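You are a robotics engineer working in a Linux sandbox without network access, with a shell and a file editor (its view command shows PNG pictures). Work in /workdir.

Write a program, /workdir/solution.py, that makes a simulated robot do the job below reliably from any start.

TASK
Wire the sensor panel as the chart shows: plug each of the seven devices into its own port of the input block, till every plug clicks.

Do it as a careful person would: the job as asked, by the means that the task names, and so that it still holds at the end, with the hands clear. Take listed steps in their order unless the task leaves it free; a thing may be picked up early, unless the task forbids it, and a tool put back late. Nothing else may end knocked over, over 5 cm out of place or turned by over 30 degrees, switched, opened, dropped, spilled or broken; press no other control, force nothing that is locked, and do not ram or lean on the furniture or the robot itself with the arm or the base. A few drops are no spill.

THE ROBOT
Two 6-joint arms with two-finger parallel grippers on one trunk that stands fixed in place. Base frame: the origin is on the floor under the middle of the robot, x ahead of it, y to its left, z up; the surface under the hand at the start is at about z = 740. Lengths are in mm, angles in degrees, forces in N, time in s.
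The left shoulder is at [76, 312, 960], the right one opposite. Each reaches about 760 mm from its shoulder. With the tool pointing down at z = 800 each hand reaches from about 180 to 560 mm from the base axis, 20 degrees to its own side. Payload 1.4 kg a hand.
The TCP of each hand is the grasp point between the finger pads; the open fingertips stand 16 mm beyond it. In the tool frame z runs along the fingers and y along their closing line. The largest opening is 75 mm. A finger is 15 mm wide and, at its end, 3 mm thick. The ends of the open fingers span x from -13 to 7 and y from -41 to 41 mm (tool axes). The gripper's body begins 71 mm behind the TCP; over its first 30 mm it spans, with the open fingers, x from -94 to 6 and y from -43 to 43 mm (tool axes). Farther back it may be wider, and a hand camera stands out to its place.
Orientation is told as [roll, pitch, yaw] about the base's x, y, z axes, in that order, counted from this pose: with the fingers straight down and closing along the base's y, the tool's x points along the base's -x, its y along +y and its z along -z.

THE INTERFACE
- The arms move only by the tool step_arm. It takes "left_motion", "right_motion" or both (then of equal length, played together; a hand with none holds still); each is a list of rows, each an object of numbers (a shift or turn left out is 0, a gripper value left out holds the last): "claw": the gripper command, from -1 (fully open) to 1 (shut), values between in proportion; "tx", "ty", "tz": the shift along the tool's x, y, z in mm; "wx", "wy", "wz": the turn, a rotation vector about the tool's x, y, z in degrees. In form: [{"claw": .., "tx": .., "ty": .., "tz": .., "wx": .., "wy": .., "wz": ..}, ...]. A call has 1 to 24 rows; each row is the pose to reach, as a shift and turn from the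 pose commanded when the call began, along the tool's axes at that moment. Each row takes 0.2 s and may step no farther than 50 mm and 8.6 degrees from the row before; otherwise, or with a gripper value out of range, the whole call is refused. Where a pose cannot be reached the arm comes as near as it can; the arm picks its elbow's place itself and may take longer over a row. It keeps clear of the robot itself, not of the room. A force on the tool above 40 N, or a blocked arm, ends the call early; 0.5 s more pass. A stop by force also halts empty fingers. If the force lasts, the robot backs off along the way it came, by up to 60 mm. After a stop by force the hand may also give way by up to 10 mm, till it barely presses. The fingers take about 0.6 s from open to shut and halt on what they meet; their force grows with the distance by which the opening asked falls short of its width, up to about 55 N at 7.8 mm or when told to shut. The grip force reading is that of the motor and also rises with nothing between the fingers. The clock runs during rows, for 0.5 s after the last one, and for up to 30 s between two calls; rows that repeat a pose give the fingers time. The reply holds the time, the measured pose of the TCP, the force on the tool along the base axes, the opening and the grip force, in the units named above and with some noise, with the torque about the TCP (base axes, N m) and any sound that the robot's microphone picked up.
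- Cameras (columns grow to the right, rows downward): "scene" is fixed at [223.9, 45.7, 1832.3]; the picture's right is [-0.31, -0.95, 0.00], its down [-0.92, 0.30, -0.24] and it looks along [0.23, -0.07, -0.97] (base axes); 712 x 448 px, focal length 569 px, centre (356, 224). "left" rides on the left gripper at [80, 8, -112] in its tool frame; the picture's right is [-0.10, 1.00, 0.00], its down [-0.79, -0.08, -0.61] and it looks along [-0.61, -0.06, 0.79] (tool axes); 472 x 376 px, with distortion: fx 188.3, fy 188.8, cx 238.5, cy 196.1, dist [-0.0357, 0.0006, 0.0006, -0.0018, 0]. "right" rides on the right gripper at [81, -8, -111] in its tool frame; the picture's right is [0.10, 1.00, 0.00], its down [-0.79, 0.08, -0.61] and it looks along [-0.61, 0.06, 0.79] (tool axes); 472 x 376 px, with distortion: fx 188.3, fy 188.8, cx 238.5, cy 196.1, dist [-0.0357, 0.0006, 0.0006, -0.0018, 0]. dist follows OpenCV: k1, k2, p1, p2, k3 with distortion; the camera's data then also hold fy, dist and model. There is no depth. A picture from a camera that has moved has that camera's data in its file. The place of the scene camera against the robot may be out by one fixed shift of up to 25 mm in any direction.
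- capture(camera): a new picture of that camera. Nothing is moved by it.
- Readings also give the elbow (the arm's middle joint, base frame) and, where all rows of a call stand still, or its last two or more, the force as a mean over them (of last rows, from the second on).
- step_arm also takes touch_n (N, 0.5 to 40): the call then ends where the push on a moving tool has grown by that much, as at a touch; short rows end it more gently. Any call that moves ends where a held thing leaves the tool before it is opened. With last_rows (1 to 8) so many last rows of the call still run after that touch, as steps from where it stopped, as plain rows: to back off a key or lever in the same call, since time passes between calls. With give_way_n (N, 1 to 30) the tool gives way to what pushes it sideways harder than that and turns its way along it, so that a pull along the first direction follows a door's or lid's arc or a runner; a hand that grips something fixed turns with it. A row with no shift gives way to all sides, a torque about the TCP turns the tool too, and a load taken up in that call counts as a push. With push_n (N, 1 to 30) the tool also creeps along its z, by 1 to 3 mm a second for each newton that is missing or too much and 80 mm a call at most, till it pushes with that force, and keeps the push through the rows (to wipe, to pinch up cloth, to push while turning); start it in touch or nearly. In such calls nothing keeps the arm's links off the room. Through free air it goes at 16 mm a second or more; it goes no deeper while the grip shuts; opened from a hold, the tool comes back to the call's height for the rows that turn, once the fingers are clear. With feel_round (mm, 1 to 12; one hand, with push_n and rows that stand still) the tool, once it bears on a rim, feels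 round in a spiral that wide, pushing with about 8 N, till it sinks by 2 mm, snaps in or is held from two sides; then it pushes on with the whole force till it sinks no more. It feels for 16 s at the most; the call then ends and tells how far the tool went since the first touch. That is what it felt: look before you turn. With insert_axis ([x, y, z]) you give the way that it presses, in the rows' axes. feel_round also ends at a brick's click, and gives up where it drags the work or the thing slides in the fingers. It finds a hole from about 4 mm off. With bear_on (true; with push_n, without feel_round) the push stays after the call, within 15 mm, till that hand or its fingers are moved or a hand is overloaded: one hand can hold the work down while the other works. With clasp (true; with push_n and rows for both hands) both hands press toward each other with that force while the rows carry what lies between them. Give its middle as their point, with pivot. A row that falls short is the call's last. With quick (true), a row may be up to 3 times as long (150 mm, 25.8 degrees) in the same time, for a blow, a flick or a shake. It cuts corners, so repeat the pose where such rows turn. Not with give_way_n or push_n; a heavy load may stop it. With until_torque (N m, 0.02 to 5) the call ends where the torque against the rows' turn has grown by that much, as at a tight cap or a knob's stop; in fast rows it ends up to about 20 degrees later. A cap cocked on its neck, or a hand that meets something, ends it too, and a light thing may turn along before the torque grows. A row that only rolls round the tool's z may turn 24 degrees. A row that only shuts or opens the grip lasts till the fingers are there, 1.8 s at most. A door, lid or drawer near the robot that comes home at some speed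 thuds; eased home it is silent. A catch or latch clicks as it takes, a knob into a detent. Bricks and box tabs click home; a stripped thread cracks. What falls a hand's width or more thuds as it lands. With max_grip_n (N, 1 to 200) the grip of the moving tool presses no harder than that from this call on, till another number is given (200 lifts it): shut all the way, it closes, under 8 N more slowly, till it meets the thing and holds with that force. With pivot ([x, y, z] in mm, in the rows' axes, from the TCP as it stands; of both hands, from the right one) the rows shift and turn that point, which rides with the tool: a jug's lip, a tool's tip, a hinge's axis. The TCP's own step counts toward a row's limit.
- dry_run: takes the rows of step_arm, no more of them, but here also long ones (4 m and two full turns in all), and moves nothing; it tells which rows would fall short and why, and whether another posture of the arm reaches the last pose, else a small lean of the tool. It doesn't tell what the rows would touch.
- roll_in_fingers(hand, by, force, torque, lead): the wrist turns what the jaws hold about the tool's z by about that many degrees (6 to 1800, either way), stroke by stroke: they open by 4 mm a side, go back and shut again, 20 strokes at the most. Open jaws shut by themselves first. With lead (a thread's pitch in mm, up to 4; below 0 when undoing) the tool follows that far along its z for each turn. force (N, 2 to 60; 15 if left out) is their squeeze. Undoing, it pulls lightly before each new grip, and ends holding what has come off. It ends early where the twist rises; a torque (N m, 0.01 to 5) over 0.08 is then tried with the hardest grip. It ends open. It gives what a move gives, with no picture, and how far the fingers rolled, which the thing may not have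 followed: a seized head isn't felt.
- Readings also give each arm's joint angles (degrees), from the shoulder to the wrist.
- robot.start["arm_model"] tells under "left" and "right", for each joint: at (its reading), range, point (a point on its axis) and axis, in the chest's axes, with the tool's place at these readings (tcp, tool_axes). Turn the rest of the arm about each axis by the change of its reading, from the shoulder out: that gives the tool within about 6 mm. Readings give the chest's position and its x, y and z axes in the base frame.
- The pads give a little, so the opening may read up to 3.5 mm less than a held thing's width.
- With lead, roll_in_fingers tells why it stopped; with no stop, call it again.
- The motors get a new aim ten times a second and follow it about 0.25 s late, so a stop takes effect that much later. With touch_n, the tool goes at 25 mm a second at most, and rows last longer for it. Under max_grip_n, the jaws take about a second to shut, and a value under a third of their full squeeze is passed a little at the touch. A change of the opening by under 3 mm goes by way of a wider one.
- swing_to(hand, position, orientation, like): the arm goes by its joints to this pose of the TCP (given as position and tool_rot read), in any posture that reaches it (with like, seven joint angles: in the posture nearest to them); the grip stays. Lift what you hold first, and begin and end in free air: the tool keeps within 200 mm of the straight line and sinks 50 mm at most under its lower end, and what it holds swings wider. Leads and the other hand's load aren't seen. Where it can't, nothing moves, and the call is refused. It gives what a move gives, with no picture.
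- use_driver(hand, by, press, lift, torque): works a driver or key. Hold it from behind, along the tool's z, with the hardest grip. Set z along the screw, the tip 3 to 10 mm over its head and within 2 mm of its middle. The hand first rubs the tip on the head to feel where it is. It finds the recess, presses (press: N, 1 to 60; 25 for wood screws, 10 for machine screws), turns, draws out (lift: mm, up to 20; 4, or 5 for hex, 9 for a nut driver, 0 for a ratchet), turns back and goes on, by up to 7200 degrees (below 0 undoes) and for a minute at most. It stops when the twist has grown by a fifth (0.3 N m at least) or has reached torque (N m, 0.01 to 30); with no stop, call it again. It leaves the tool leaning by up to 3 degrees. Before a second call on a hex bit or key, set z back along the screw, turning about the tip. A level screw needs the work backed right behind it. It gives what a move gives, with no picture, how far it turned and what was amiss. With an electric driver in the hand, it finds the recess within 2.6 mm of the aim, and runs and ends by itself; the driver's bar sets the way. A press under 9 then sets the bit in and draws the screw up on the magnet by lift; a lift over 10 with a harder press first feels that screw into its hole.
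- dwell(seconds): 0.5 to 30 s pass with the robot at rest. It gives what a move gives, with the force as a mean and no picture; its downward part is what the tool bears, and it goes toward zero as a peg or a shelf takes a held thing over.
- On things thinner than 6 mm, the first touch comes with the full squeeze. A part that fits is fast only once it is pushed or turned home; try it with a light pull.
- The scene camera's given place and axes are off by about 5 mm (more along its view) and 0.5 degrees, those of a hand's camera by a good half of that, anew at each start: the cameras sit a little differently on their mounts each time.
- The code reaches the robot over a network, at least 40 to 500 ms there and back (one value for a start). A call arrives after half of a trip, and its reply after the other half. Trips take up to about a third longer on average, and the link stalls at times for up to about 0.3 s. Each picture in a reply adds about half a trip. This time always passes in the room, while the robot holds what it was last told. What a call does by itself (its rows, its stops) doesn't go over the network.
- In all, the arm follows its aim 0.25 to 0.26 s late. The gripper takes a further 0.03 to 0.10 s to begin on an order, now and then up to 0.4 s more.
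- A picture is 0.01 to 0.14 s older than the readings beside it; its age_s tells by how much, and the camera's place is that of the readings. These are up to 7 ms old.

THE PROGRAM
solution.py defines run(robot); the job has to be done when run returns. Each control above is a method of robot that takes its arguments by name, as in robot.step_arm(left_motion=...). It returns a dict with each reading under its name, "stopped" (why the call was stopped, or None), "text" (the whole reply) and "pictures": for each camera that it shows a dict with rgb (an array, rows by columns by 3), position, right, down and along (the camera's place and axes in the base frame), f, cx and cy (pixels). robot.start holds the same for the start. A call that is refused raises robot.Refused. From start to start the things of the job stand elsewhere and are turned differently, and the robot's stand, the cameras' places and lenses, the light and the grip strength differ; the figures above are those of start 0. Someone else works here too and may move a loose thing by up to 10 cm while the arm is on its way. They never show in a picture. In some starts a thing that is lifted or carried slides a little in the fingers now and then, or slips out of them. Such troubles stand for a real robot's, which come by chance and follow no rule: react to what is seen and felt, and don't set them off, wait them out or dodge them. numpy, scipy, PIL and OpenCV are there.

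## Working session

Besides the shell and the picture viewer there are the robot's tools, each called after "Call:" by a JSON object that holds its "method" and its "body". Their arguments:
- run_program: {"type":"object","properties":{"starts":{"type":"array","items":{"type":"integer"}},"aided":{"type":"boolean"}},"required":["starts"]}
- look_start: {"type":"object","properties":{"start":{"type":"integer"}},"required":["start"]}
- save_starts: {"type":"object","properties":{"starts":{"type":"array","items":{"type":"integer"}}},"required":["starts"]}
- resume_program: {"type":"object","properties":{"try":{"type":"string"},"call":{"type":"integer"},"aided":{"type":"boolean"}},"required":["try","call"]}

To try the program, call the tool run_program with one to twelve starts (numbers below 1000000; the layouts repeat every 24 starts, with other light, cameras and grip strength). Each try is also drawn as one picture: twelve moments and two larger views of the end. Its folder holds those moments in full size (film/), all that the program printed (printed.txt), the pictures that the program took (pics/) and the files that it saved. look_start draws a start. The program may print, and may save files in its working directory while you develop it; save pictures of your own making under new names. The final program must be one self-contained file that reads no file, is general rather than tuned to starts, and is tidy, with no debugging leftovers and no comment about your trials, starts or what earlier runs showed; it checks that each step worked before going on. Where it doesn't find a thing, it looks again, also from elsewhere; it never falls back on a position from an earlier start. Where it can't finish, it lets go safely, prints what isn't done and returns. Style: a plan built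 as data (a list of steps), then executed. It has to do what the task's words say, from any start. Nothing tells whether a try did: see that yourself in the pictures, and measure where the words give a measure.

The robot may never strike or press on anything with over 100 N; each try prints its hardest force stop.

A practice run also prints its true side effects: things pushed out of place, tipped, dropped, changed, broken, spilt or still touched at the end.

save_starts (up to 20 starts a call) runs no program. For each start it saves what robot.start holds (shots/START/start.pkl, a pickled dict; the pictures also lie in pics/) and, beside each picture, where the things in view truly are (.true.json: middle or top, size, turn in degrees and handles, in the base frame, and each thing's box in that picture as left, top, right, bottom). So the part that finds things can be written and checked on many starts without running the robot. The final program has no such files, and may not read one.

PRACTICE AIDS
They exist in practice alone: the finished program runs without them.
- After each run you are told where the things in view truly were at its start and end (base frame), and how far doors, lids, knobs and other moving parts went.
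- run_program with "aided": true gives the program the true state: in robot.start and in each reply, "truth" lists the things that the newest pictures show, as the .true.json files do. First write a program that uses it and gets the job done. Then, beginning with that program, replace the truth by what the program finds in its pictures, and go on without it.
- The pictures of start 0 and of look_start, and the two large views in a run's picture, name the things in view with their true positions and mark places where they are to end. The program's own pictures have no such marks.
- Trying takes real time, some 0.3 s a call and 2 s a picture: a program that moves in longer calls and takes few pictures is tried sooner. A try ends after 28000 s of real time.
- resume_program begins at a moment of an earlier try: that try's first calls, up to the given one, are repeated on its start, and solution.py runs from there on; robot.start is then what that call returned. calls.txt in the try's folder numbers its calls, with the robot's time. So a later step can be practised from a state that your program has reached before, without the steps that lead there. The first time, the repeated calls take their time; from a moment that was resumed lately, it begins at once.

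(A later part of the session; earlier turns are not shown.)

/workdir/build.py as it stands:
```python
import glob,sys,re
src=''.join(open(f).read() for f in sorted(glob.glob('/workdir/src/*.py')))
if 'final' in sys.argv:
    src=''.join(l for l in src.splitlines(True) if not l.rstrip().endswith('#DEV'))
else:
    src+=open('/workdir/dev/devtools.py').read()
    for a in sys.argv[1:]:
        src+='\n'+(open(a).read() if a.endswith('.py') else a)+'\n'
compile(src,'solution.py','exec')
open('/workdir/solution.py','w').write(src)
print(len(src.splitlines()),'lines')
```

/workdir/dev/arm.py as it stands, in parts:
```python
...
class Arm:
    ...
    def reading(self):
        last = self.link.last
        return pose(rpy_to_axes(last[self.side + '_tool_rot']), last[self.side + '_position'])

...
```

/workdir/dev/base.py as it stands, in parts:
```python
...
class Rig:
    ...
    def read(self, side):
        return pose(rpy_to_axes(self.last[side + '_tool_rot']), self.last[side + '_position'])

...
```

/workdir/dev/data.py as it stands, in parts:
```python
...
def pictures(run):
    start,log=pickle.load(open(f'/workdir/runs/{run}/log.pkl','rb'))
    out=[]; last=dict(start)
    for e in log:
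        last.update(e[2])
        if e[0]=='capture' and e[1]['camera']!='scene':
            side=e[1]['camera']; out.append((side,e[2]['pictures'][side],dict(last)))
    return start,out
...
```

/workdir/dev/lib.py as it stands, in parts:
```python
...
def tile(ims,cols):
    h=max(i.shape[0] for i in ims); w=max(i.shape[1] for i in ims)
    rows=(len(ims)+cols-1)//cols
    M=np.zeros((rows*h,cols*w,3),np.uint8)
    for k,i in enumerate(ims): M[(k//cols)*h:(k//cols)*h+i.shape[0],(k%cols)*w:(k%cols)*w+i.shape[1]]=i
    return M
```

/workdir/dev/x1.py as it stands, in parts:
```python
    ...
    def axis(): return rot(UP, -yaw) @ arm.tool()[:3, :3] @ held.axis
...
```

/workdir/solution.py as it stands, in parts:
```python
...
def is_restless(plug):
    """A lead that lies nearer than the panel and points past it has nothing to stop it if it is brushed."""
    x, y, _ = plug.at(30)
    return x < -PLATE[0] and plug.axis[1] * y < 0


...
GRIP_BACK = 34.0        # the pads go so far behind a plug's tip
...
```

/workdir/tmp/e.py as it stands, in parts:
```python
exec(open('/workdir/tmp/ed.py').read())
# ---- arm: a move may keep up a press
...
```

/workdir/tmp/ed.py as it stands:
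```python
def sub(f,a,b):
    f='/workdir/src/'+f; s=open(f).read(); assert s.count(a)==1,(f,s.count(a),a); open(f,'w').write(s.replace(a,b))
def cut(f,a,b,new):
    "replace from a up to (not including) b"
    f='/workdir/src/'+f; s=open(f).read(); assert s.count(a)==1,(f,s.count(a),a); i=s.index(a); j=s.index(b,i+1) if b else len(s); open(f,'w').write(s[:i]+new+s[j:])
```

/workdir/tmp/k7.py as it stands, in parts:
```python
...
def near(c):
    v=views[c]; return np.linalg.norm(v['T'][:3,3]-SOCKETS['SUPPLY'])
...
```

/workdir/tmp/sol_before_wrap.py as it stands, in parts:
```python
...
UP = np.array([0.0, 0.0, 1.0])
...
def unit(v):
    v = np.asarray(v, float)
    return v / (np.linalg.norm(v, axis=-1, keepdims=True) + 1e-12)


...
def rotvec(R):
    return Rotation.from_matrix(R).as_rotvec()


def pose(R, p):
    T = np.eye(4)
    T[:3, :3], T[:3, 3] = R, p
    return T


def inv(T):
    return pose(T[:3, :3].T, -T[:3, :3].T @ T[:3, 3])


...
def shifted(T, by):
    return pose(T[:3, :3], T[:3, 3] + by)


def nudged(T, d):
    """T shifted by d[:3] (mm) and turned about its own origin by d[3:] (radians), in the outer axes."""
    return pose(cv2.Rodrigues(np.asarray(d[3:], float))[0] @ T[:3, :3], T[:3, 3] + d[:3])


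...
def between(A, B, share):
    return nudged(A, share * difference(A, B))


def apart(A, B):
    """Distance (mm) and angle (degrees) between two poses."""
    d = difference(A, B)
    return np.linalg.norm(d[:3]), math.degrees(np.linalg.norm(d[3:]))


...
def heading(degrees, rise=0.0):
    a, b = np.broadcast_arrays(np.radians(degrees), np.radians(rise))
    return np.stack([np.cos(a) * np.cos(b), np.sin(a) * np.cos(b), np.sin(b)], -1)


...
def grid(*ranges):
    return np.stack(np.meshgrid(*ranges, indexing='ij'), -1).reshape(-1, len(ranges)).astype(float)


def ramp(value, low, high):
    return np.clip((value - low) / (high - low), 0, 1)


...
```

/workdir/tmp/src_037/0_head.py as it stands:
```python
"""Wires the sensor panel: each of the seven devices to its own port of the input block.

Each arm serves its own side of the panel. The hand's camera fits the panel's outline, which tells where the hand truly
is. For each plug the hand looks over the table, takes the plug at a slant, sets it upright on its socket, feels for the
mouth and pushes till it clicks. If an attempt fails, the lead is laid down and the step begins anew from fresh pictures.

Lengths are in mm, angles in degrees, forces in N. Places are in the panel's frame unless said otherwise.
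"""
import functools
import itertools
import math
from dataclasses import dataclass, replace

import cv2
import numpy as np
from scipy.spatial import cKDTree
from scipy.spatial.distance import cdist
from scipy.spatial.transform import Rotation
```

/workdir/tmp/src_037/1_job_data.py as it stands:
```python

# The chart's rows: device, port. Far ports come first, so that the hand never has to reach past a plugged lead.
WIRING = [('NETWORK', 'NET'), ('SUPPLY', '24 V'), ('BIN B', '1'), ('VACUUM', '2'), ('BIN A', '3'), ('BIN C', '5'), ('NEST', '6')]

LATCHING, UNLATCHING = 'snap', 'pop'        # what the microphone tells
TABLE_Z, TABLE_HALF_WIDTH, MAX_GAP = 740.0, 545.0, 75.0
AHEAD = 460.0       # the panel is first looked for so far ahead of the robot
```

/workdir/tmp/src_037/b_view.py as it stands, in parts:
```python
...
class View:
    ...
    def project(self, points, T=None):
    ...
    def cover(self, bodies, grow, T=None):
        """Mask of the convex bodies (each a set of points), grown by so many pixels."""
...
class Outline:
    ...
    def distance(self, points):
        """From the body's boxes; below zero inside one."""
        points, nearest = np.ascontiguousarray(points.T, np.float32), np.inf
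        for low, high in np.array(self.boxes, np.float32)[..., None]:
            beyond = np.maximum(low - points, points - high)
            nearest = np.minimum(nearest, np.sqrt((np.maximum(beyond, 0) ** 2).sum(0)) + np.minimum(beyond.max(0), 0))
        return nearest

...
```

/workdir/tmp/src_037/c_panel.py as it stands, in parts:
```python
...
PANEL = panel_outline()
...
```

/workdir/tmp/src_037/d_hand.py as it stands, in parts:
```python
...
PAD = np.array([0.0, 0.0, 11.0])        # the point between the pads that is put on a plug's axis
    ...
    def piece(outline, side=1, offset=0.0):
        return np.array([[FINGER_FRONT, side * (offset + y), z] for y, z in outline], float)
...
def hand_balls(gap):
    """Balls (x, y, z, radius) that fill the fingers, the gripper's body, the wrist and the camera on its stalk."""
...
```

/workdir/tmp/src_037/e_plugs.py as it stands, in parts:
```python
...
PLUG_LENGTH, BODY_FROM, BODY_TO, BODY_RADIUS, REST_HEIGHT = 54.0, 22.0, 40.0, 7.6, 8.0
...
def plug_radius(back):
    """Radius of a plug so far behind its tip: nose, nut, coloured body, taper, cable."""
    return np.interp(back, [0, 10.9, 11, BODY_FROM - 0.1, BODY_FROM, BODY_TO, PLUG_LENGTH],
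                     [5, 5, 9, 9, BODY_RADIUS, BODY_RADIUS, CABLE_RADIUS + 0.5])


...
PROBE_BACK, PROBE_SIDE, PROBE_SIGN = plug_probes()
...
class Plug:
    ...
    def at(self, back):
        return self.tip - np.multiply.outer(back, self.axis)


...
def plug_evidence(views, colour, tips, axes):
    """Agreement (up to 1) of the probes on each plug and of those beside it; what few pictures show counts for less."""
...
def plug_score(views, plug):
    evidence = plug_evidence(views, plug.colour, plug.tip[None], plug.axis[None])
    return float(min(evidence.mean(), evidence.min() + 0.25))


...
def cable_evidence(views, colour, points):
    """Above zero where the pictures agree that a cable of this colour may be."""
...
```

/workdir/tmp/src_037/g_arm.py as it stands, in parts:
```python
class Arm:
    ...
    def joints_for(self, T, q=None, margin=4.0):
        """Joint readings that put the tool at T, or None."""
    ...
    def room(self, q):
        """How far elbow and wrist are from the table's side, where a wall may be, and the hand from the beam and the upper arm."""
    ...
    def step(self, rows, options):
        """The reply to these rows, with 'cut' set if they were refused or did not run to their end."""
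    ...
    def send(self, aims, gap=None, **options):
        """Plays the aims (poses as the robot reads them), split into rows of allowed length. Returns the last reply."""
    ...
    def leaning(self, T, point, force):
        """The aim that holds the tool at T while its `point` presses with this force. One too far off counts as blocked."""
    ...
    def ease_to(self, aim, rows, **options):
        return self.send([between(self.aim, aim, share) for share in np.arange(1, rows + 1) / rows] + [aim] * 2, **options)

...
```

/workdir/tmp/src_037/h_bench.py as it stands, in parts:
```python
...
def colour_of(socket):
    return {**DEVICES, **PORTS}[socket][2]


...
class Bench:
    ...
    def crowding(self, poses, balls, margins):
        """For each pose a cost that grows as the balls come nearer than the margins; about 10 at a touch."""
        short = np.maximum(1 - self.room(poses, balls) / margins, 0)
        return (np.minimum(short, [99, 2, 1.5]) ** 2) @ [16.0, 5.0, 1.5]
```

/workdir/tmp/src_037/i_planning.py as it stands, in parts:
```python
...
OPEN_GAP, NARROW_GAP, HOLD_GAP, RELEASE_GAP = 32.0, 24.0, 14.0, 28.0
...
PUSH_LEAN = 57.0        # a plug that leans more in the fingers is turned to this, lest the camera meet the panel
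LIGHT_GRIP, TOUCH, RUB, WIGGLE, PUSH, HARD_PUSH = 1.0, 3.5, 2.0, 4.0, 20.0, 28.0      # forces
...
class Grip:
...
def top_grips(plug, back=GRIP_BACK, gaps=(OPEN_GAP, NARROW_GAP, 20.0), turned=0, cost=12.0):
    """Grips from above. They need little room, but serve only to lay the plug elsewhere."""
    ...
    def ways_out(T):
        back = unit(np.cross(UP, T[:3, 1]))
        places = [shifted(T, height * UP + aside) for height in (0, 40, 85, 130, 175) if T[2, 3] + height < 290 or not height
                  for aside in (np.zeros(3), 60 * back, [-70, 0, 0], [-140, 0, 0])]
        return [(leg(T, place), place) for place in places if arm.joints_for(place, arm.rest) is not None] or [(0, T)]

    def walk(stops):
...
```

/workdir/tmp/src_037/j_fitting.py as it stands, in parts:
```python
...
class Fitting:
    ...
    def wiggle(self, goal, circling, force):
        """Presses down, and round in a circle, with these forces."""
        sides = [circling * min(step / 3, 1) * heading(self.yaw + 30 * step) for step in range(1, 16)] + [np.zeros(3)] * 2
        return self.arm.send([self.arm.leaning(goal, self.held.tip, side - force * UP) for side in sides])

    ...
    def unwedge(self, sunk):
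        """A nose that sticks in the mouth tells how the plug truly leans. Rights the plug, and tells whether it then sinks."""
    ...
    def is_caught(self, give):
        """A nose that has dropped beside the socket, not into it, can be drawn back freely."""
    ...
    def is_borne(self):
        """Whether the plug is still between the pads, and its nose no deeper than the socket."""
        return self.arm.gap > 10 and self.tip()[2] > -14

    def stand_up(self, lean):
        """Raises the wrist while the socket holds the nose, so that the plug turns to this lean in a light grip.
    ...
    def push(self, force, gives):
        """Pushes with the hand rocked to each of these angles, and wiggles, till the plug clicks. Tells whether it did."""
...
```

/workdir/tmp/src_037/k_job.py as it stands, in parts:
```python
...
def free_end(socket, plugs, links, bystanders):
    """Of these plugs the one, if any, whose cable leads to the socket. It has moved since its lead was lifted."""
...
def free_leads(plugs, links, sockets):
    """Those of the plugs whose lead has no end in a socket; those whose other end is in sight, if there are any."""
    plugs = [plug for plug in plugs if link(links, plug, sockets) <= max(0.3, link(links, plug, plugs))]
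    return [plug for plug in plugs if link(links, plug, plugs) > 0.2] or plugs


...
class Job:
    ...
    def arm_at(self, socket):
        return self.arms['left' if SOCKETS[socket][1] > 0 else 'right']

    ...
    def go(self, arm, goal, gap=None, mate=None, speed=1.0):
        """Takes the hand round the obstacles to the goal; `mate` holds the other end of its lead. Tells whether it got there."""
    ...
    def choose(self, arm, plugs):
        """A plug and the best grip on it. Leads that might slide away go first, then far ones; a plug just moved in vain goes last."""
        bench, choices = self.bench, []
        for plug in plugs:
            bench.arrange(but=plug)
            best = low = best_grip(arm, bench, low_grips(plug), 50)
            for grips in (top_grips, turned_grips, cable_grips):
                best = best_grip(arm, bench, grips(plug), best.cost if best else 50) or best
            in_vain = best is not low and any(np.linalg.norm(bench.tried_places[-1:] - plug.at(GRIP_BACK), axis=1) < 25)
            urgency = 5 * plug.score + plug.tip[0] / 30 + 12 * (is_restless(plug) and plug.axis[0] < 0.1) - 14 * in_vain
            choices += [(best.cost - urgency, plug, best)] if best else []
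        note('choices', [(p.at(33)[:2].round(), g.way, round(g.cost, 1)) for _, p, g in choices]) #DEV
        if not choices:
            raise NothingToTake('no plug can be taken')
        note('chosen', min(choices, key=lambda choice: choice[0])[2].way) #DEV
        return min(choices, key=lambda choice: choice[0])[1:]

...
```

```bash
cd /workdir && cat > tmp/wrap.txt <<'EOF'
@0_head.py:3-5
Each arm serves its own side of the panel. The hand's camera fits the panel's outline, which tells where the hand
truly is. For each plug the hand looks over the table, takes the plug at a slant, sets it upright on its socket, feels
for the mouth and pushes till it clicks. If an attempt fails, the lead is laid down and the step begins anew from
fresh pictures.
@1_job_data.py:3
WIRING = [('NETWORK', 'NET'), ('SUPPLY', '24 V'), ('BIN B', '1'), ('VACUUM', '2'),
          ('BIN A', '3'), ('BIN C', '5'), ('NEST', '6')]
@b_view.py:106
        """The points in sight, their pixels and normals, how far along these an edge is seen, and whether one is."""
@b_view.py:142
            J = np.stack([((view.project(points, nudged(T, d)) - now) * normal).sum(1)
                          for d in np.eye(6) * 1e-4], 1) * 1e4
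@c_panel.py:12-13
DEVICES = {'NETWORK': (72, 1, 'green'), 'BIN A': (24, 1, 'yellow'), 'BIN B': (-24, 1, 'yellow'),
           'BIN C': (-72, 1, 'yellow'), 'SUPPLY': (72, -1, 'black'), 'NEST': (24, -1, 'yellow'),
           'VACUUM': (-24, -1, 'yellow')}
@d_hand.py:18-20
        tip = piece([(0, 16), (3, 16), (7.4, -12), (0, -12)], side, gap / 2)
        root = piece([(0, -12), (7.4, -12), (21, -42), (25, -62), (10, -80), (0, -80)], side, gap / 2)
        pieces.append(np.vstack([tip, [-25, side * gap / 2, -12]]))
        pieces.append(np.vstack([root, [[-25, side * gap / 2, -12], [-60, side * gap / 2, -60]]]))
@e_plugs.py:20
        probes += [(back, side * (radius - 1.5), 1) for side in (-1, 1)]
        probes += [(back, side * (radius + 1.5), -1) for side in (-1, 1)]
@e_plugs.py:22
        probes += [(BODY_FROM + step, side, 1) for step in (1.5, 3.5)]
        probes += [(BODY_FROM - step, side, -1) for step in (1.5, 3.5)]
@e_plugs.py:23
    probes += [(back, 0, 1) for back in (30, 38, 46, 55)]
    probes += [(back, side * 12, -1) for back in (28, 42) for side in (-1, 1)]
@e_plugs.py:28
PROBE_RISE = (np.sqrt(np.maximum(plug_radius(np.maximum(PROBE_BACK, BODY_FROM)) ** 2 - PROBE_SIDE ** 2, 0))
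              * (PROBE_BACK < BODY_FROM + 4))
@e_plugs.py:53
            around = cv2.morphologyEx(cv2.blur(bright, (3, 3)), cv2.MORPH_CLOSE, np.ones((27, 27)))     # for shadows
@e_plugs.py:57
        on_alike = view.cover([grid(*zip(low, high + [0, 0, 4])) for low, high in alike], 2)
        known = ~view.blind & ~(on_alike & (level > 0.2))
@e_plugs.py:111
        off_table = np.minimum(np.abs(lowest), 4 - np.minimum(lowest, 0))
        return plug_evidence(views, plug.colour, tips, axes).mean(1) - 0.006 * off_table
@e_plugs.py:140
    """A loose plug is seen from two places, rests on something and has a cable. Cables aloft may look like one."""
@e_plugs.py:144
    return (plug.score > (0.48 if aloft else 0.3) and -4 < room.min() < 14
            and sum(plug_score([view], plug) > 0.25 for view in views) >= 2
@e_plugs.py:197-198
    bends = np.vstack([[0, 0], 0.2 * heading(np.arange(0, 360, 60))[:, :2],
                       0.45 * heading(np.arange(0, 360, 30))[:, :2]])
    paths = plug.at(PLUG_LENGTH) + grid(*[[-1.5, 0, 1.5]] * 3)[:, None]
    ways, scores = np.tile(-plug.axis, (len(paths), 1)), np.zeros(len(paths))
@e_plugs.py:202
        turned = ways[:, None] + bends[:, :1] * across[:, None] + bends[:, 1:] * np.cross(ways, across)[:, None]
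        turned = unit(turned).reshape(-1, 3)
@e_plugs.py:207
        bending = ((turned - ways[parent]) ** 2).sum(1)
        total = scores[parent] + cable_evidence(views, plug.colour, points) - 2.5 * bending
@g_arm.py:12
    IDLE_FRICTION = np.array([0.42, 0.33, 0.38, 0.68, 0.72, 0.78])      # degrees that an unloaded joint trails its aim
@g_arm.py:14
    SPREAD = np.r_[25, 25, 8, 0.008, 0.008, 0.08,
                   np.radians([1, 1.5, 1.5, 3, 3, 3]), np.radians([0.01, 0.15, 0.3, 0.8, 0.8, 0.01]),
@g_arm.py:47
        centres = np.array([(P[1] + P[2]) / 2, (P[2] + P[3]) / 2, (P[3] + P[4]) / 2, P[4], 0.7 * P[5] + 0.3 * F[:3, 3]])
        lever = centres - P[:, None]
@g_arm.py:93
        """How far the arm is from the table's side, where a wall may be, and the hand from beam and upper arm."""
@g_arm.py:98-99
        beam = np.hypot(np.maximum(points[:, 0] - self.BEAM_FRONT, 0),
                        np.maximum(np.abs(points[:, 2] - self.BEAM_Z) - 17, 0))
        along = np.maximum((points - P[1]) @ upper_arm, 0)
        link = np.linalg.norm(points - P[1] - along[:, None] * upper_arm, axis=1) - 47
@g_arm.py:152-153
            reply = self.robot.swing_to(hand=self.side, position=self.reading[:3, 3].tolist(),
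                                        orientation=angles.tolist(), like=self.joints)
@g_arm.py:178-179
            steps = [np.r_[D[:3, 3], np.degrees(rotvec(D[:3, :3]))] for D in inv(self.aim) @ np.array(part)]
            rows = [dict(zip(('tx', 'ty', 'tz', 'wx', 'wy', 'wz'), step.round(4).tolist())) for step in steps]
@g_arm.py:221
        """How far the springy joints' aims must lead for a `point` of the tool to press with this force."""
@g_arm.py:226
        """The aim that holds the tool at T, its `point` pressing with this force. One too far off counts as blocked."""
@g_arm.py:232
        farthest = 10 + 5 * max(np.linalg.norm(force), 20)
        return next((aim for aim in aims if apart(aim, self.reading)[0] < farthest), self.aim)
@g_arm.py:235
        ramp_up = [between(self.aim, aim, share) for share in np.arange(1, rows + 1) / rows]
        return self.send(ramp_up + [aim] * 2, **options)
@h_bench.py:21-22
    curves = [(1 - s) ** 3 * ends[0] + 3 * (1 - s) ** 2 * s * (ends[0] - pull * a.axis)
              + 3 * (1 - s) * s ** 2 * (ends[1] - pull * b.axis) + s ** 3 * ends[1] for pull in range(20, 200, 15)]
@h_bench.py:70
        self.from_tall = self.CELL * (cv2.distanceTransform(1 - tall, cv2.DIST_L2, 5)
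                                      - cv2.distanceTransform(tall, cv2.DIST_L2, 5))
@h_bench.py:98
        """For each pose of these balls: their distance from fixed things, loose plugs and cables (up to 20 mm)."""
@h_bench.py:107
            fixed = np.min([np.minimum(points[:, 2], PANEL.distance(points)) + 6 * fingertip,
                            fixed - 8.5 + 3 * fingertip,
@i_planning.py:41
    """`lean` lies between fingers and plug, the camera on the nose's side. `roll` is about the plug, `skew` across."""
@i_planning.py:47
    tool = pose(R, plug.at(back) - min(lowest, 2.5) * over - R @ PAD)
    return Grip(plug, back, tool, gap, (min(lowest, 0) / 1.5) ** 2)
@i_planning.py:102
            in_line = Plug(plug.colour, plug.cable[i] + back * axis, axis)
            yield from top_grips(in_line, back, [NARROW_GAP], turned, 24 + i / 2)
@i_planning.py:110-111
        costs = np.max([bench.crowding([shifted(grip.tool, up * UP) for grip in some], hand_balls(opening), [5, 6, 4])
                        for up, opening in ((0, gap), (0, HOLD_GAP + 4), (20, gap))], 0)
@i_planning.py:113
        for grip, cost in zip(some, costs + 6 * ramp(-beside, -13, -7)):      # a cable beside the plug might be pinched
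@i_planning.py:128
    """Where a free lead's plug, now here, might be laid: middles, headings, costs, and whence it is dragged there."""
@i_planning.py:137
    """The same for a lead whose cable arches from the socket to the table and curls on, best by 42 degrees."""
@i_planning.py:153
    """The held plug as it would lie at the free spots, best first. `ways` (slope, skew) are grips that need room."""
@i_planning.py:156
    costs = costs + (np.maximum(middles[:, 0], 0) / 30) ** 2      # far off, the wrist can't bend back to the plug
@i_planning.py:162
    origins = np.broadcast_to(origins, middles.shape) * [1, 1, 0] + REST_HEIGHT * UP
    trail = np.hstack([spine, np.linspace(middles, origins, 6, axis=1)])
@i_planning.py:171
        lifted = [shifted(poses[index], 30 * UP) for poses in tools]
        if q is not None and all(arm.joints_for(T, q, margin=6.0) is not None for T in lifted):
@i_planning.py:221
    """How far the held plug has to slant at the socket for the hand to keep clear of the panel, and the cost."""
@i_planning.py:239
            cost += (bench.crowding(leaving, hand_balls(RELEASE_GAP), [6, 6, 8]).max()
                     + 4 * (arm.joints_for(leaving[1], q) is None))
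@i_planning.py:247
    """Prices the places of a plug's tail where its cable is taut, or so low that it may wind round the mate."""
@i_planning.py:253
    """Joint waypoints to the goal, or None: straight, by a place over each end, or in the bow that the joints make."""
@i_planning.py:263
        places = [shifted(T, height * UP + aside)
                  for height in (0, 40, 85, 130, 175) if T[2, 3] + height < 290 or not height
@i_planning.py:284
    pairs = [(a + b, apart(A, B)[0] / 60, A, B)
             for (a, A), (b, B) in itertools.product(ways_out(start), ways_out(goal))]
@j_fitting.py:27
        sides = [circling * min(step / 3, 1) * heading(self.yaw + 30 * step) for step in range(1, 16)]
        sides += [np.zeros(3)] * 2
@j_fitting.py:31-32
        """The camera tells poorly how far ahead the plug is, so its nose slides from the near rim till it drops in."""
        arm, drift = self.arm, -2 * math.sin(math.radians(self.yaw))        # a sweep across the arm strays sideways
@j_fitting.py:49
            dropped = -8 < ahead < 5.2 and abs(sideways) < 4 and -10.5 < height < sunk
            if dropped and (ahead > -2 or self.is_caught(give)):
@j_fitting.py:51
            wedged = -4 < ahead < farthest and abs(sideways) < 2.5 and sunk - 1 < height < min(rim - 0.7, 1.2)
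            if wedged and self.unwedge(sunk):
@j_fitting.py:58
        """A nose that sticks in the mouth tells how the plug leans. Rights the plug, and tells whether it sinks."""
@j_fitting.py:114
        """Pushes and wiggles with the hand rocked to each of these angles. Tells whether the plug has clicked."""
@j_fitting.py:120
            if wiggling:
                reply = self.wiggle(goal, WIGGLE, PUSH)
            else:
                reply = arm.ease_to(arm.leaning(goal, self.held.tip, -force * UP), 8)
@j_fitting.py:135
        if self.push(PUSH, [1, 6]):
            return True
        return self.is_borne() and self.stand_up(PUSH_LEAN - 9) and self.push(HARD_PUSH, [3, 9, 15, -3])
@k_job.py:15-20
FIRST_VIEWS = [(45, -5, (-40, 140, 200)), (90, -20, (10, 130, 170)), (0, 10, (-40, 80, 150)),
               (-40, 40, (-40, 170, 130)), (20, 0, (-80, 100, 220)), (60, -10, (0, 60, 210))]
SURVEY = [(-10, 25, (-110, 260, 185)), (70, -20, (-120, 260, 185)),
          (95, -20, (50, 260, 185)), (-60, 15, (10, 290, 185))]
ARCH_VIEWS = [(-15, 35, (-140, 140, 205))]
WIDE_VIEWS = [(45, 15, (10, 330, 200)), (80, 5, (-120, 330, 200)), (60, -20, (-140, 70, 230)),
              (-70, -5, (-130, 120, 230)), (-20, 15, (-50, 80, 235))]
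@k_job.py:30
    """How much another plug needs this one as its lead's other end. The traces from both ends must agree."""
@k_job.py:42
            unmoved = any(np.linalg.norm(plug.at(30) - other.at(30)) < 10 and plug.axis @ other.axis > 0.9
                          for other in bystanders)
@k_job.py:79
        """Takes the hand round the obstacles; `mate` holds its lead's other end. Tells whether it got to the goal."""
@k_job.py:126
        """Looks over this arm's side of the table. Gives the loose plugs, and evidence of where their cables end."""
@k_job.py:158
        """Notes the sockets that the last survey shows empty. If none is, an unlatching was the latest device's."""
@k_job.py:172
        """A plug and the best grip on it. Leads that might slide away go first, then far ones."""
@k_job.py:230
        """Lowers the hand to the goal, and on till the fingertips bear on the table if it is near. Tells if it is."""
@k_job.py:240
        """Looks at the plug between the open fingers. Gives its pose in the tool's frame once they have closed."""
@k_job.py:313
        """Carries the held plug, taken with this gap, to the socket, pushes it home and lets go of it."""
@k_job.py:358
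        colours = {colour_of(device) for device, port in WIRING
                   if self.arm_at(device) is arm and port not in bench.plugged}
@k_job.py:374
                if mate:
                    wanted = free_end(mate, wanted, links, bench.bystanders)
                else:
                    wanted = free_leads(wanted, links, bench.plugged)
@k_job.py:391
        """Joins a device to its port. If the second end is too hard to get, the first is drawn out to begin afresh."""
@k_job.py:437
                over = [[0, 190 * arm.sign, height] for height in (250, 170)]
                if goal is None or not any(self.go(arm, shifted(goal, offset)) for offset in over):
EOF
cat > tmp/dowrap.py <<'EOF'
import re,collections
blocks=re.split(r'^@',open('/workdir/tmp/wrap.txt').read(),flags=re.M)[1:]
ed=collections.defaultdict(list)
for b in blocks:
    h,t=b.split('\n',1); f,r=h.split(':'); a,*z=map(int,r.split('-')); ed[f].append((a,z[0] if z else a,t))
for f,es in ed.items():
    L=open('/workdir/tmp/src_037/'+f).read().splitlines(True)
    for a,z,t in sorted(es,reverse=True): L[a-1:z]=[t]
    open('/workdir/src/'+f,'w').write(''.join(L))
EOF
python3 tmp/dowrap.py && sed -i 's/in_vain/moved_in_vain/g' src/k_job.py && python3 build.py final && awk 'length>120{print FNR": "$0}' solution.py; python3 - <<'EOF'
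import ast,difflib
def norm(f):
    t=ast.parse(open(f).read())
    for n in ast.walk(t):
        if isinstance(n,(ast.FunctionDef,ast.ClassDef,ast.Module)) and ast.get_docstring(n): n.body=n.body[1:] or [ast.Pass()]
    return ast.unparse(t).splitlines()
for l in difflib.unified_diff(norm('/workdir/tmp/sol_before_wrap.py'),norm('/workdir/solution.py'),n=0,lineterm=''):
    if not l.startswith('@@'): print(l)
EOF
```

```text
1973 lines
1694:             moved_in_vain = best is not low and any(np.linalg.norm(bench.tried_places[-1:] - plug.at(GRIP_BACK), axis=1) < 25)
1695:             urgency = 5 * plug.score + plug.tip[0] / 30 + 12 * (is_restless(plug) and plug.axis[0] < 0.1) - 14 * moved_in_vain
--- 
+++ 
-        pieces.append(np.vstack([piece([(0, 16), (3, 16), (7.4, -12), (0, -12)], side, gap / 2), [-25, side * gap / 2, -12]]))
-        pieces.append(np.vstack([piece([(0, -12), (7.4, -12), (21, -42), (25, -62), (10, -80), (0, -80)], side, gap / 2), [[-25, side * gap / 2, -12], [-60, side * gap / 2, -60]]]))
+        tip = piece([(0, 16), (3, 16), (7.4, -12), (0, -12)], side, gap / 2)
+        root = piece([(0, -12), (7.4, -12), (21, -42), (25, -62), (10, -80), (0, -80)], side, gap / 2)
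+        pieces.append(np.vstack([tip, [-25, side * gap / 2, -12]]))
+        pieces.append(np.vstack([root, [[-25, side * gap / 2, -12], [-60, side * gap / 2, -60]]]))
-        probes += [(back, side * (radius - 1.5), 1) for side in (-1, 1)] + [(back, side * (radius + 1.5), -1) for side in (-1, 1)]
+        probes += [(back, side * (radius - 1.5), 1) for side in (-1, 1)]
+        probes += [(back, side * (radius + 1.5), -1) for side in (-1, 1)]
-        probes += [(BODY_FROM + step, side, 1) for step in (1.5, 3.5)] + [(BODY_FROM - step, side, -1) for step in (1.5, 3.5)]
-    probes += [(back, 0, 1) for back in (30, 38, 46, 55)] + [(back, side * 12, -1) for back in (28, 42) for side in (-1, 1)]
+        probes += [(BODY_FROM + step, side, 1) for step in (1.5, 3.5)]
+        probes += [(BODY_FROM - step, side, -1) for step in (1.5, 3.5)]
+    probes += [(back, 0, 1) for back in (30, 38, 46, 55)]
+    probes += [(back, side * 12, -1) for back in (28, 42) for side in (-1, 1)]
-        known = ~view.blind & ~(view.cover([grid(*zip(low, high + [0, 0, 4])) for low, high in alike], 2) & (level > 0.2))
+        on_alike = view.cover([grid(*zip(low, high + [0, 0, 4])) for low, high in alike], 2)
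+        known = ~view.blind & ~(on_alike & (level > 0.2))
-        return plug_evidence(views, plug.colour, tips, axes).mean(1) - 0.006 * np.minimum(np.abs(lowest), 4 - np.minimum(lowest, 0))
+        off_table = np.minimum(np.abs(lowest), 4 - np.minimum(lowest, 0))
+        return plug_evidence(views, plug.colour, tips, axes).mean(1) - 0.006 * off_table
-    paths, ways, scores = (plug.at(PLUG_LENGTH) + grid(*[[-1.5, 0, 1.5]] * 3)[:, None], np.tile(-plug.axis, (27, 1)), np.zeros(27))
+    paths = plug.at(PLUG_LENGTH) + grid(*[[-1.5, 0, 1.5]] * 3)[:, None]
+    ways, scores = (np.tile(-plug.axis, (len(paths), 1)), np.zeros(len(paths)))
-        turned = unit(ways[:, None] + bends[:, :1] * across[:, None] + bends[:, 1:] * np.cross(ways, across)[:, None]).reshape(-1, 3)
+        turned = ways[:, None] + bends[:, :1] * across[:, None] + bends[:, 1:] * np.cross(ways, across)[:, None]
+        turned = unit(turned).reshape(-1, 3)
-        total = scores[parent] + cable_evidence(views, plug.colour, points) - 2.5 * ((turned - ways[parent]) ** 2).sum(1)
+        bending = ((turned - ways[parent]) ** 2).sum(1)
+        total = scores[parent] + cable_evidence(views, plug.colour, points) - 2.5 * bending
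-        lever = np.array([(P[1] + P[2]) / 2, (P[2] + P[3]) / 2, (P[3] + P[4]) / 2, P[4], 0.7 * P[5] + 0.3 * F[:3, 3]]) - P[:, None]
+        centres = np.array([(P[1] + P[2]) / 2, (P[2] + P[3]) / 2, (P[3] + P[4]) / 2, P[4], 0.7 * P[5] + 0.3 * F[:3, 3]])
+        lever = centres - P[:, None]
-        link = np.linalg.norm(points - P[1] - np.maximum((points - P[1]) @ upper_arm, 0)[:, None] * upper_arm, axis=1) - 47
+        along = np.maximum((points - P[1]) @ upper_arm, 0)
+        link = np.linalg.norm(points - P[1] - along[:, None] * upper_arm, axis=1) - 47
-            rows = [dict(zip(('tx', 'ty', 'tz', 'wx', 'wy', 'wz'), np.r_[D[:3, 3], np.degrees(rotvec(D[:3, :3]))].round(4).tolist())) for D in inv(self.aim) @ np.array(part)]
+            steps = [np.r_[D[:3, 3], np.degrees(rotvec(D[:3, :3]))] for D in inv(self.aim) @ np.array(part)]
+            rows = [dict(zip(('tx', 'ty', 'tz', 'wx', 'wy', 'wz'), step.round(4).tolist())) for step in steps]
-        return next((aim for aim in aims if apart(aim, self.reading)[0] < 10 + 5 * max(np.linalg.norm(force), 20)), self.aim)
+        farthest = 10 + 5 * max(np.linalg.norm(force), 20)
+        return next((aim for aim in aims if apart(aim, self.reading)[0] < farthest), self.aim)
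-        return self.send([between(self.aim, aim, share) for share in np.arange(1, rows + 1) / rows] + [aim] * 2, **options)
+        ramp_up = [between(self.aim, aim, share) for share in np.arange(1, rows + 1) / rows]
+        return self.send(ramp_up + [aim] * 2, **options)
-    return Grip(plug, back, pose(R, plug.at(back) - min(lowest, 2.5) * over - R @ PAD), gap, (min(lowest, 0) / 1.5) ** 2)
+    tool = pose(R, plug.at(back) - min(lowest, 2.5) * over - R @ PAD)
+    return Grip(plug, back, tool, gap, (min(lowest, 0) / 1.5) ** 2)
-            yield from top_grips(Plug(plug.colour, plug.cable[i] + back * axis, axis), back, [NARROW_GAP], turned, 24 + i / 2)
+            in_line = Plug(plug.colour, plug.cable[i] + back * axis, axis)
+            yield from top_grips(in_line, back, [NARROW_GAP], turned, 24 + i / 2)
-        costs = np.max([bench.crowding([shifted(grip.tool, height * UP) for grip in some], hand_balls(opening), [5, 6, 4]) for height, opening in ((0, gap), (0, HOLD_GAP + 4), (20, gap))], 0)
+        costs = np.max([bench.crowding([shifted(grip.tool, up * UP) for grip in some], hand_balls(opening), [5, 6, 4]) for up, opening in ((0, gap), (0, HOLD_GAP + 4), (20, gap))], 0)
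-    trail = np.hstack([spine, np.linspace(middles, np.broadcast_to(origins, middles.shape) * [1, 1, 0] + REST_HEIGHT * UP, 6, axis=1)])
+    origins = np.broadcast_to(origins, middles.shape) * [1, 1, 0] + REST_HEIGHT * UP
+    trail = np.hstack([spine, np.linspace(middles, origins, 6, axis=1)])
-        if q is not None and all((arm.joints_for(shifted(poses[index], 30 * UP), q, margin=6.0) is not None for poses in tools)):
+        lifted = [shifted(poses[index], 30 * UP) for poses in tools]
+        if q is not None and all((arm.joints_for(T, q, margin=6.0) is not None for T in lifted)):
-        sides = [circling * min(step / 3, 1) * heading(self.yaw + 30 * step) for step in range(1, 16)] + [np.zeros(3)] * 2
+        sides = [circling * min(step / 3, 1) * heading(self.yaw + 30 * step) for step in range(1, 16)]
+        sides += [np.zeros(3)] * 2
-            if -8 < ahead < 5.2 and abs(sideways) < 4 and (-10.5 < height < sunk) and (ahead > -2 or self.is_caught(give)):
+            dropped = -8 < ahead < 5.2 and abs(sideways) < 4 and (-10.5 < height < sunk)
+            if dropped and (ahead > -2 or self.is_caught(give)):
-            if -4 < ahead < farthest and abs(sideways) < 2.5 and (sunk - 1 < height < min(rim - 0.7, 1.2)) and self.unwedge(sunk):
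+            wedged = -4 < ahead < farthest and abs(sideways) < 2.5 and (sunk - 1 < height < min(rim - 0.7, 1.2))
+            if wedged and self.unwedge(sunk):
-            reply = self.wiggle(goal, WIGGLE, PUSH) if wiggling else arm.ease_to(arm.leaning(goal, self.held.tip, -force * UP), 8)
+            if wiggling:
+                reply = self.wiggle(goal, WIGGLE, PUSH)
+            else:
+                reply = arm.ease_to(arm.leaning(goal, self.held.tip, -force * UP), 8)
-        return self.push(PUSH, [1, 6]) or (self.is_borne() and self.stand_up(PUSH_LEAN - 9) and self.push(HARD_PUSH, [3, 9, 15, -3]))
+        if self.push(PUSH, [1, 6]):
+            return True
+        return self.is_borne() and self.stand_up(PUSH_LEAN - 9) and self.push(HARD_PUSH, [3, 9, 15, -3])
-            in_vain = best is not low and any(np.linalg.norm(bench.tried_places[-1:] - plug.at(GRIP_BACK), axis=1) < 25)
-            urgency = 5 * plug.score + plug.tip[0] / 30 + 12 * (is_restless(plug) and plug.axis[0] < 0.1) - 14 * in_vain
+            moved_in_vain = best is not low and any(np.linalg.norm(bench.tried_places[-1:] - plug.at(GRIP_BACK), axis=1) < 25)
+            urgency = 5 * plug.score + plug.tip[0] / 30 + 12 * (is_restless(plug) and plug.axis[0] < 0.1) - 14 * moved_in_vain
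-                wanted = free_end(mate, wanted, links, bench.bystanders) if mate else free_leads(wanted, links, bench.plugged)
+                if mate:
+                    wanted = free_end(mate, wanted, links, bench.bystanders)
+                else:
+                    wanted = free_leads(wanted, links, bench.plugged)
-                if goal is None or not any((self.go(arm, shifted(goal, [0, 190 * arm.sign, height])) for height in (250, 170))):
+                over = [[0, 190 * arm.sign, height] for height in (250, 170)]
+                if goal is None or not any((self.go(arm, shifted(goal, offset)) for offset in over)):
```

```bash
cd /workdir && cat > /tmp/e2.py <<'EOF'
exec(open('/workdir/tmp/ed.py').read())
cut('k_job.py','            moved_in_vain = best','            choices += ','''            urgency = 5 * plug.score + plug.tip[0] / 30 + 12 * (is_restless(plug) and plug.axis[0] < 0.1)
            if best is not low and any(np.linalg.norm(bench.tried_places[-1:] - plug.at(GRIP_BACK), axis=1) < 25):
                urgency -= 14       # laying this plug elsewhere has not helped, so the lead's other one has its turn
''')
EOF
python3 /tmp/e2.py && python3 build.py final && python3 tmp/unused.py; awk 'length>120{print FNR": "$0}' solution.py; grep -n -A18 'def choose' solution.py; python3 -c "import solution"; rm -rf tmp/src_038; cp -r src tmp/src_038; cp solution.py tmp/final_038.py; df -h /workdir | tail -1
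```

```text
1974 lines
unused const _
undefined set()
1686:    def choose(self, arm, plugs):
1687-        """A plug and the best grip on it. Leads that might slide away go first, then far ones."""
1688-        bench, choices = self.bench, []
1689-        for plug in plugs:
1690-            bench.arrange(but=plug)
1691-            best = low = best_grip(arm, bench, low_grips(plug), 50)
1692-            for grips in (top_grips, turned_grips, cable_grips):
1693-                best = best_grip(arm, bench, grips(plug), best.cost if best else 50) or best
1694-            urgency = 5 * plug.score + plug.tip[0] / 30 + 12 * (is_restless(plug) and plug.axis[0] < 0.1)
1695-            if best is not low and any(np.linalg.norm(bench.tried_places[-1:] - plug.at(GRIP_BACK), axis=1) < 25):
1696-                urgency -= 14       # laying this plug elsewhere has not helped, so the lead's other one has its turn
1697-            choices += [(best.cost - urgency, plug, best)] if best else []
1698-        if not choices:
1699-            raise NothingToTake('no plug can be taken')
1700-        return min(choices, key=lambda choice: choice[0])[1:]
1701-
1702-    def refit(self, arm, plug, grip, earlier_views):
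1703-        """Looks at the plug again, and gives the grip as it has to be now."""
1704-        view = self.look(arm)
/dev/vda        252G  2.9G   79G   4% /
```

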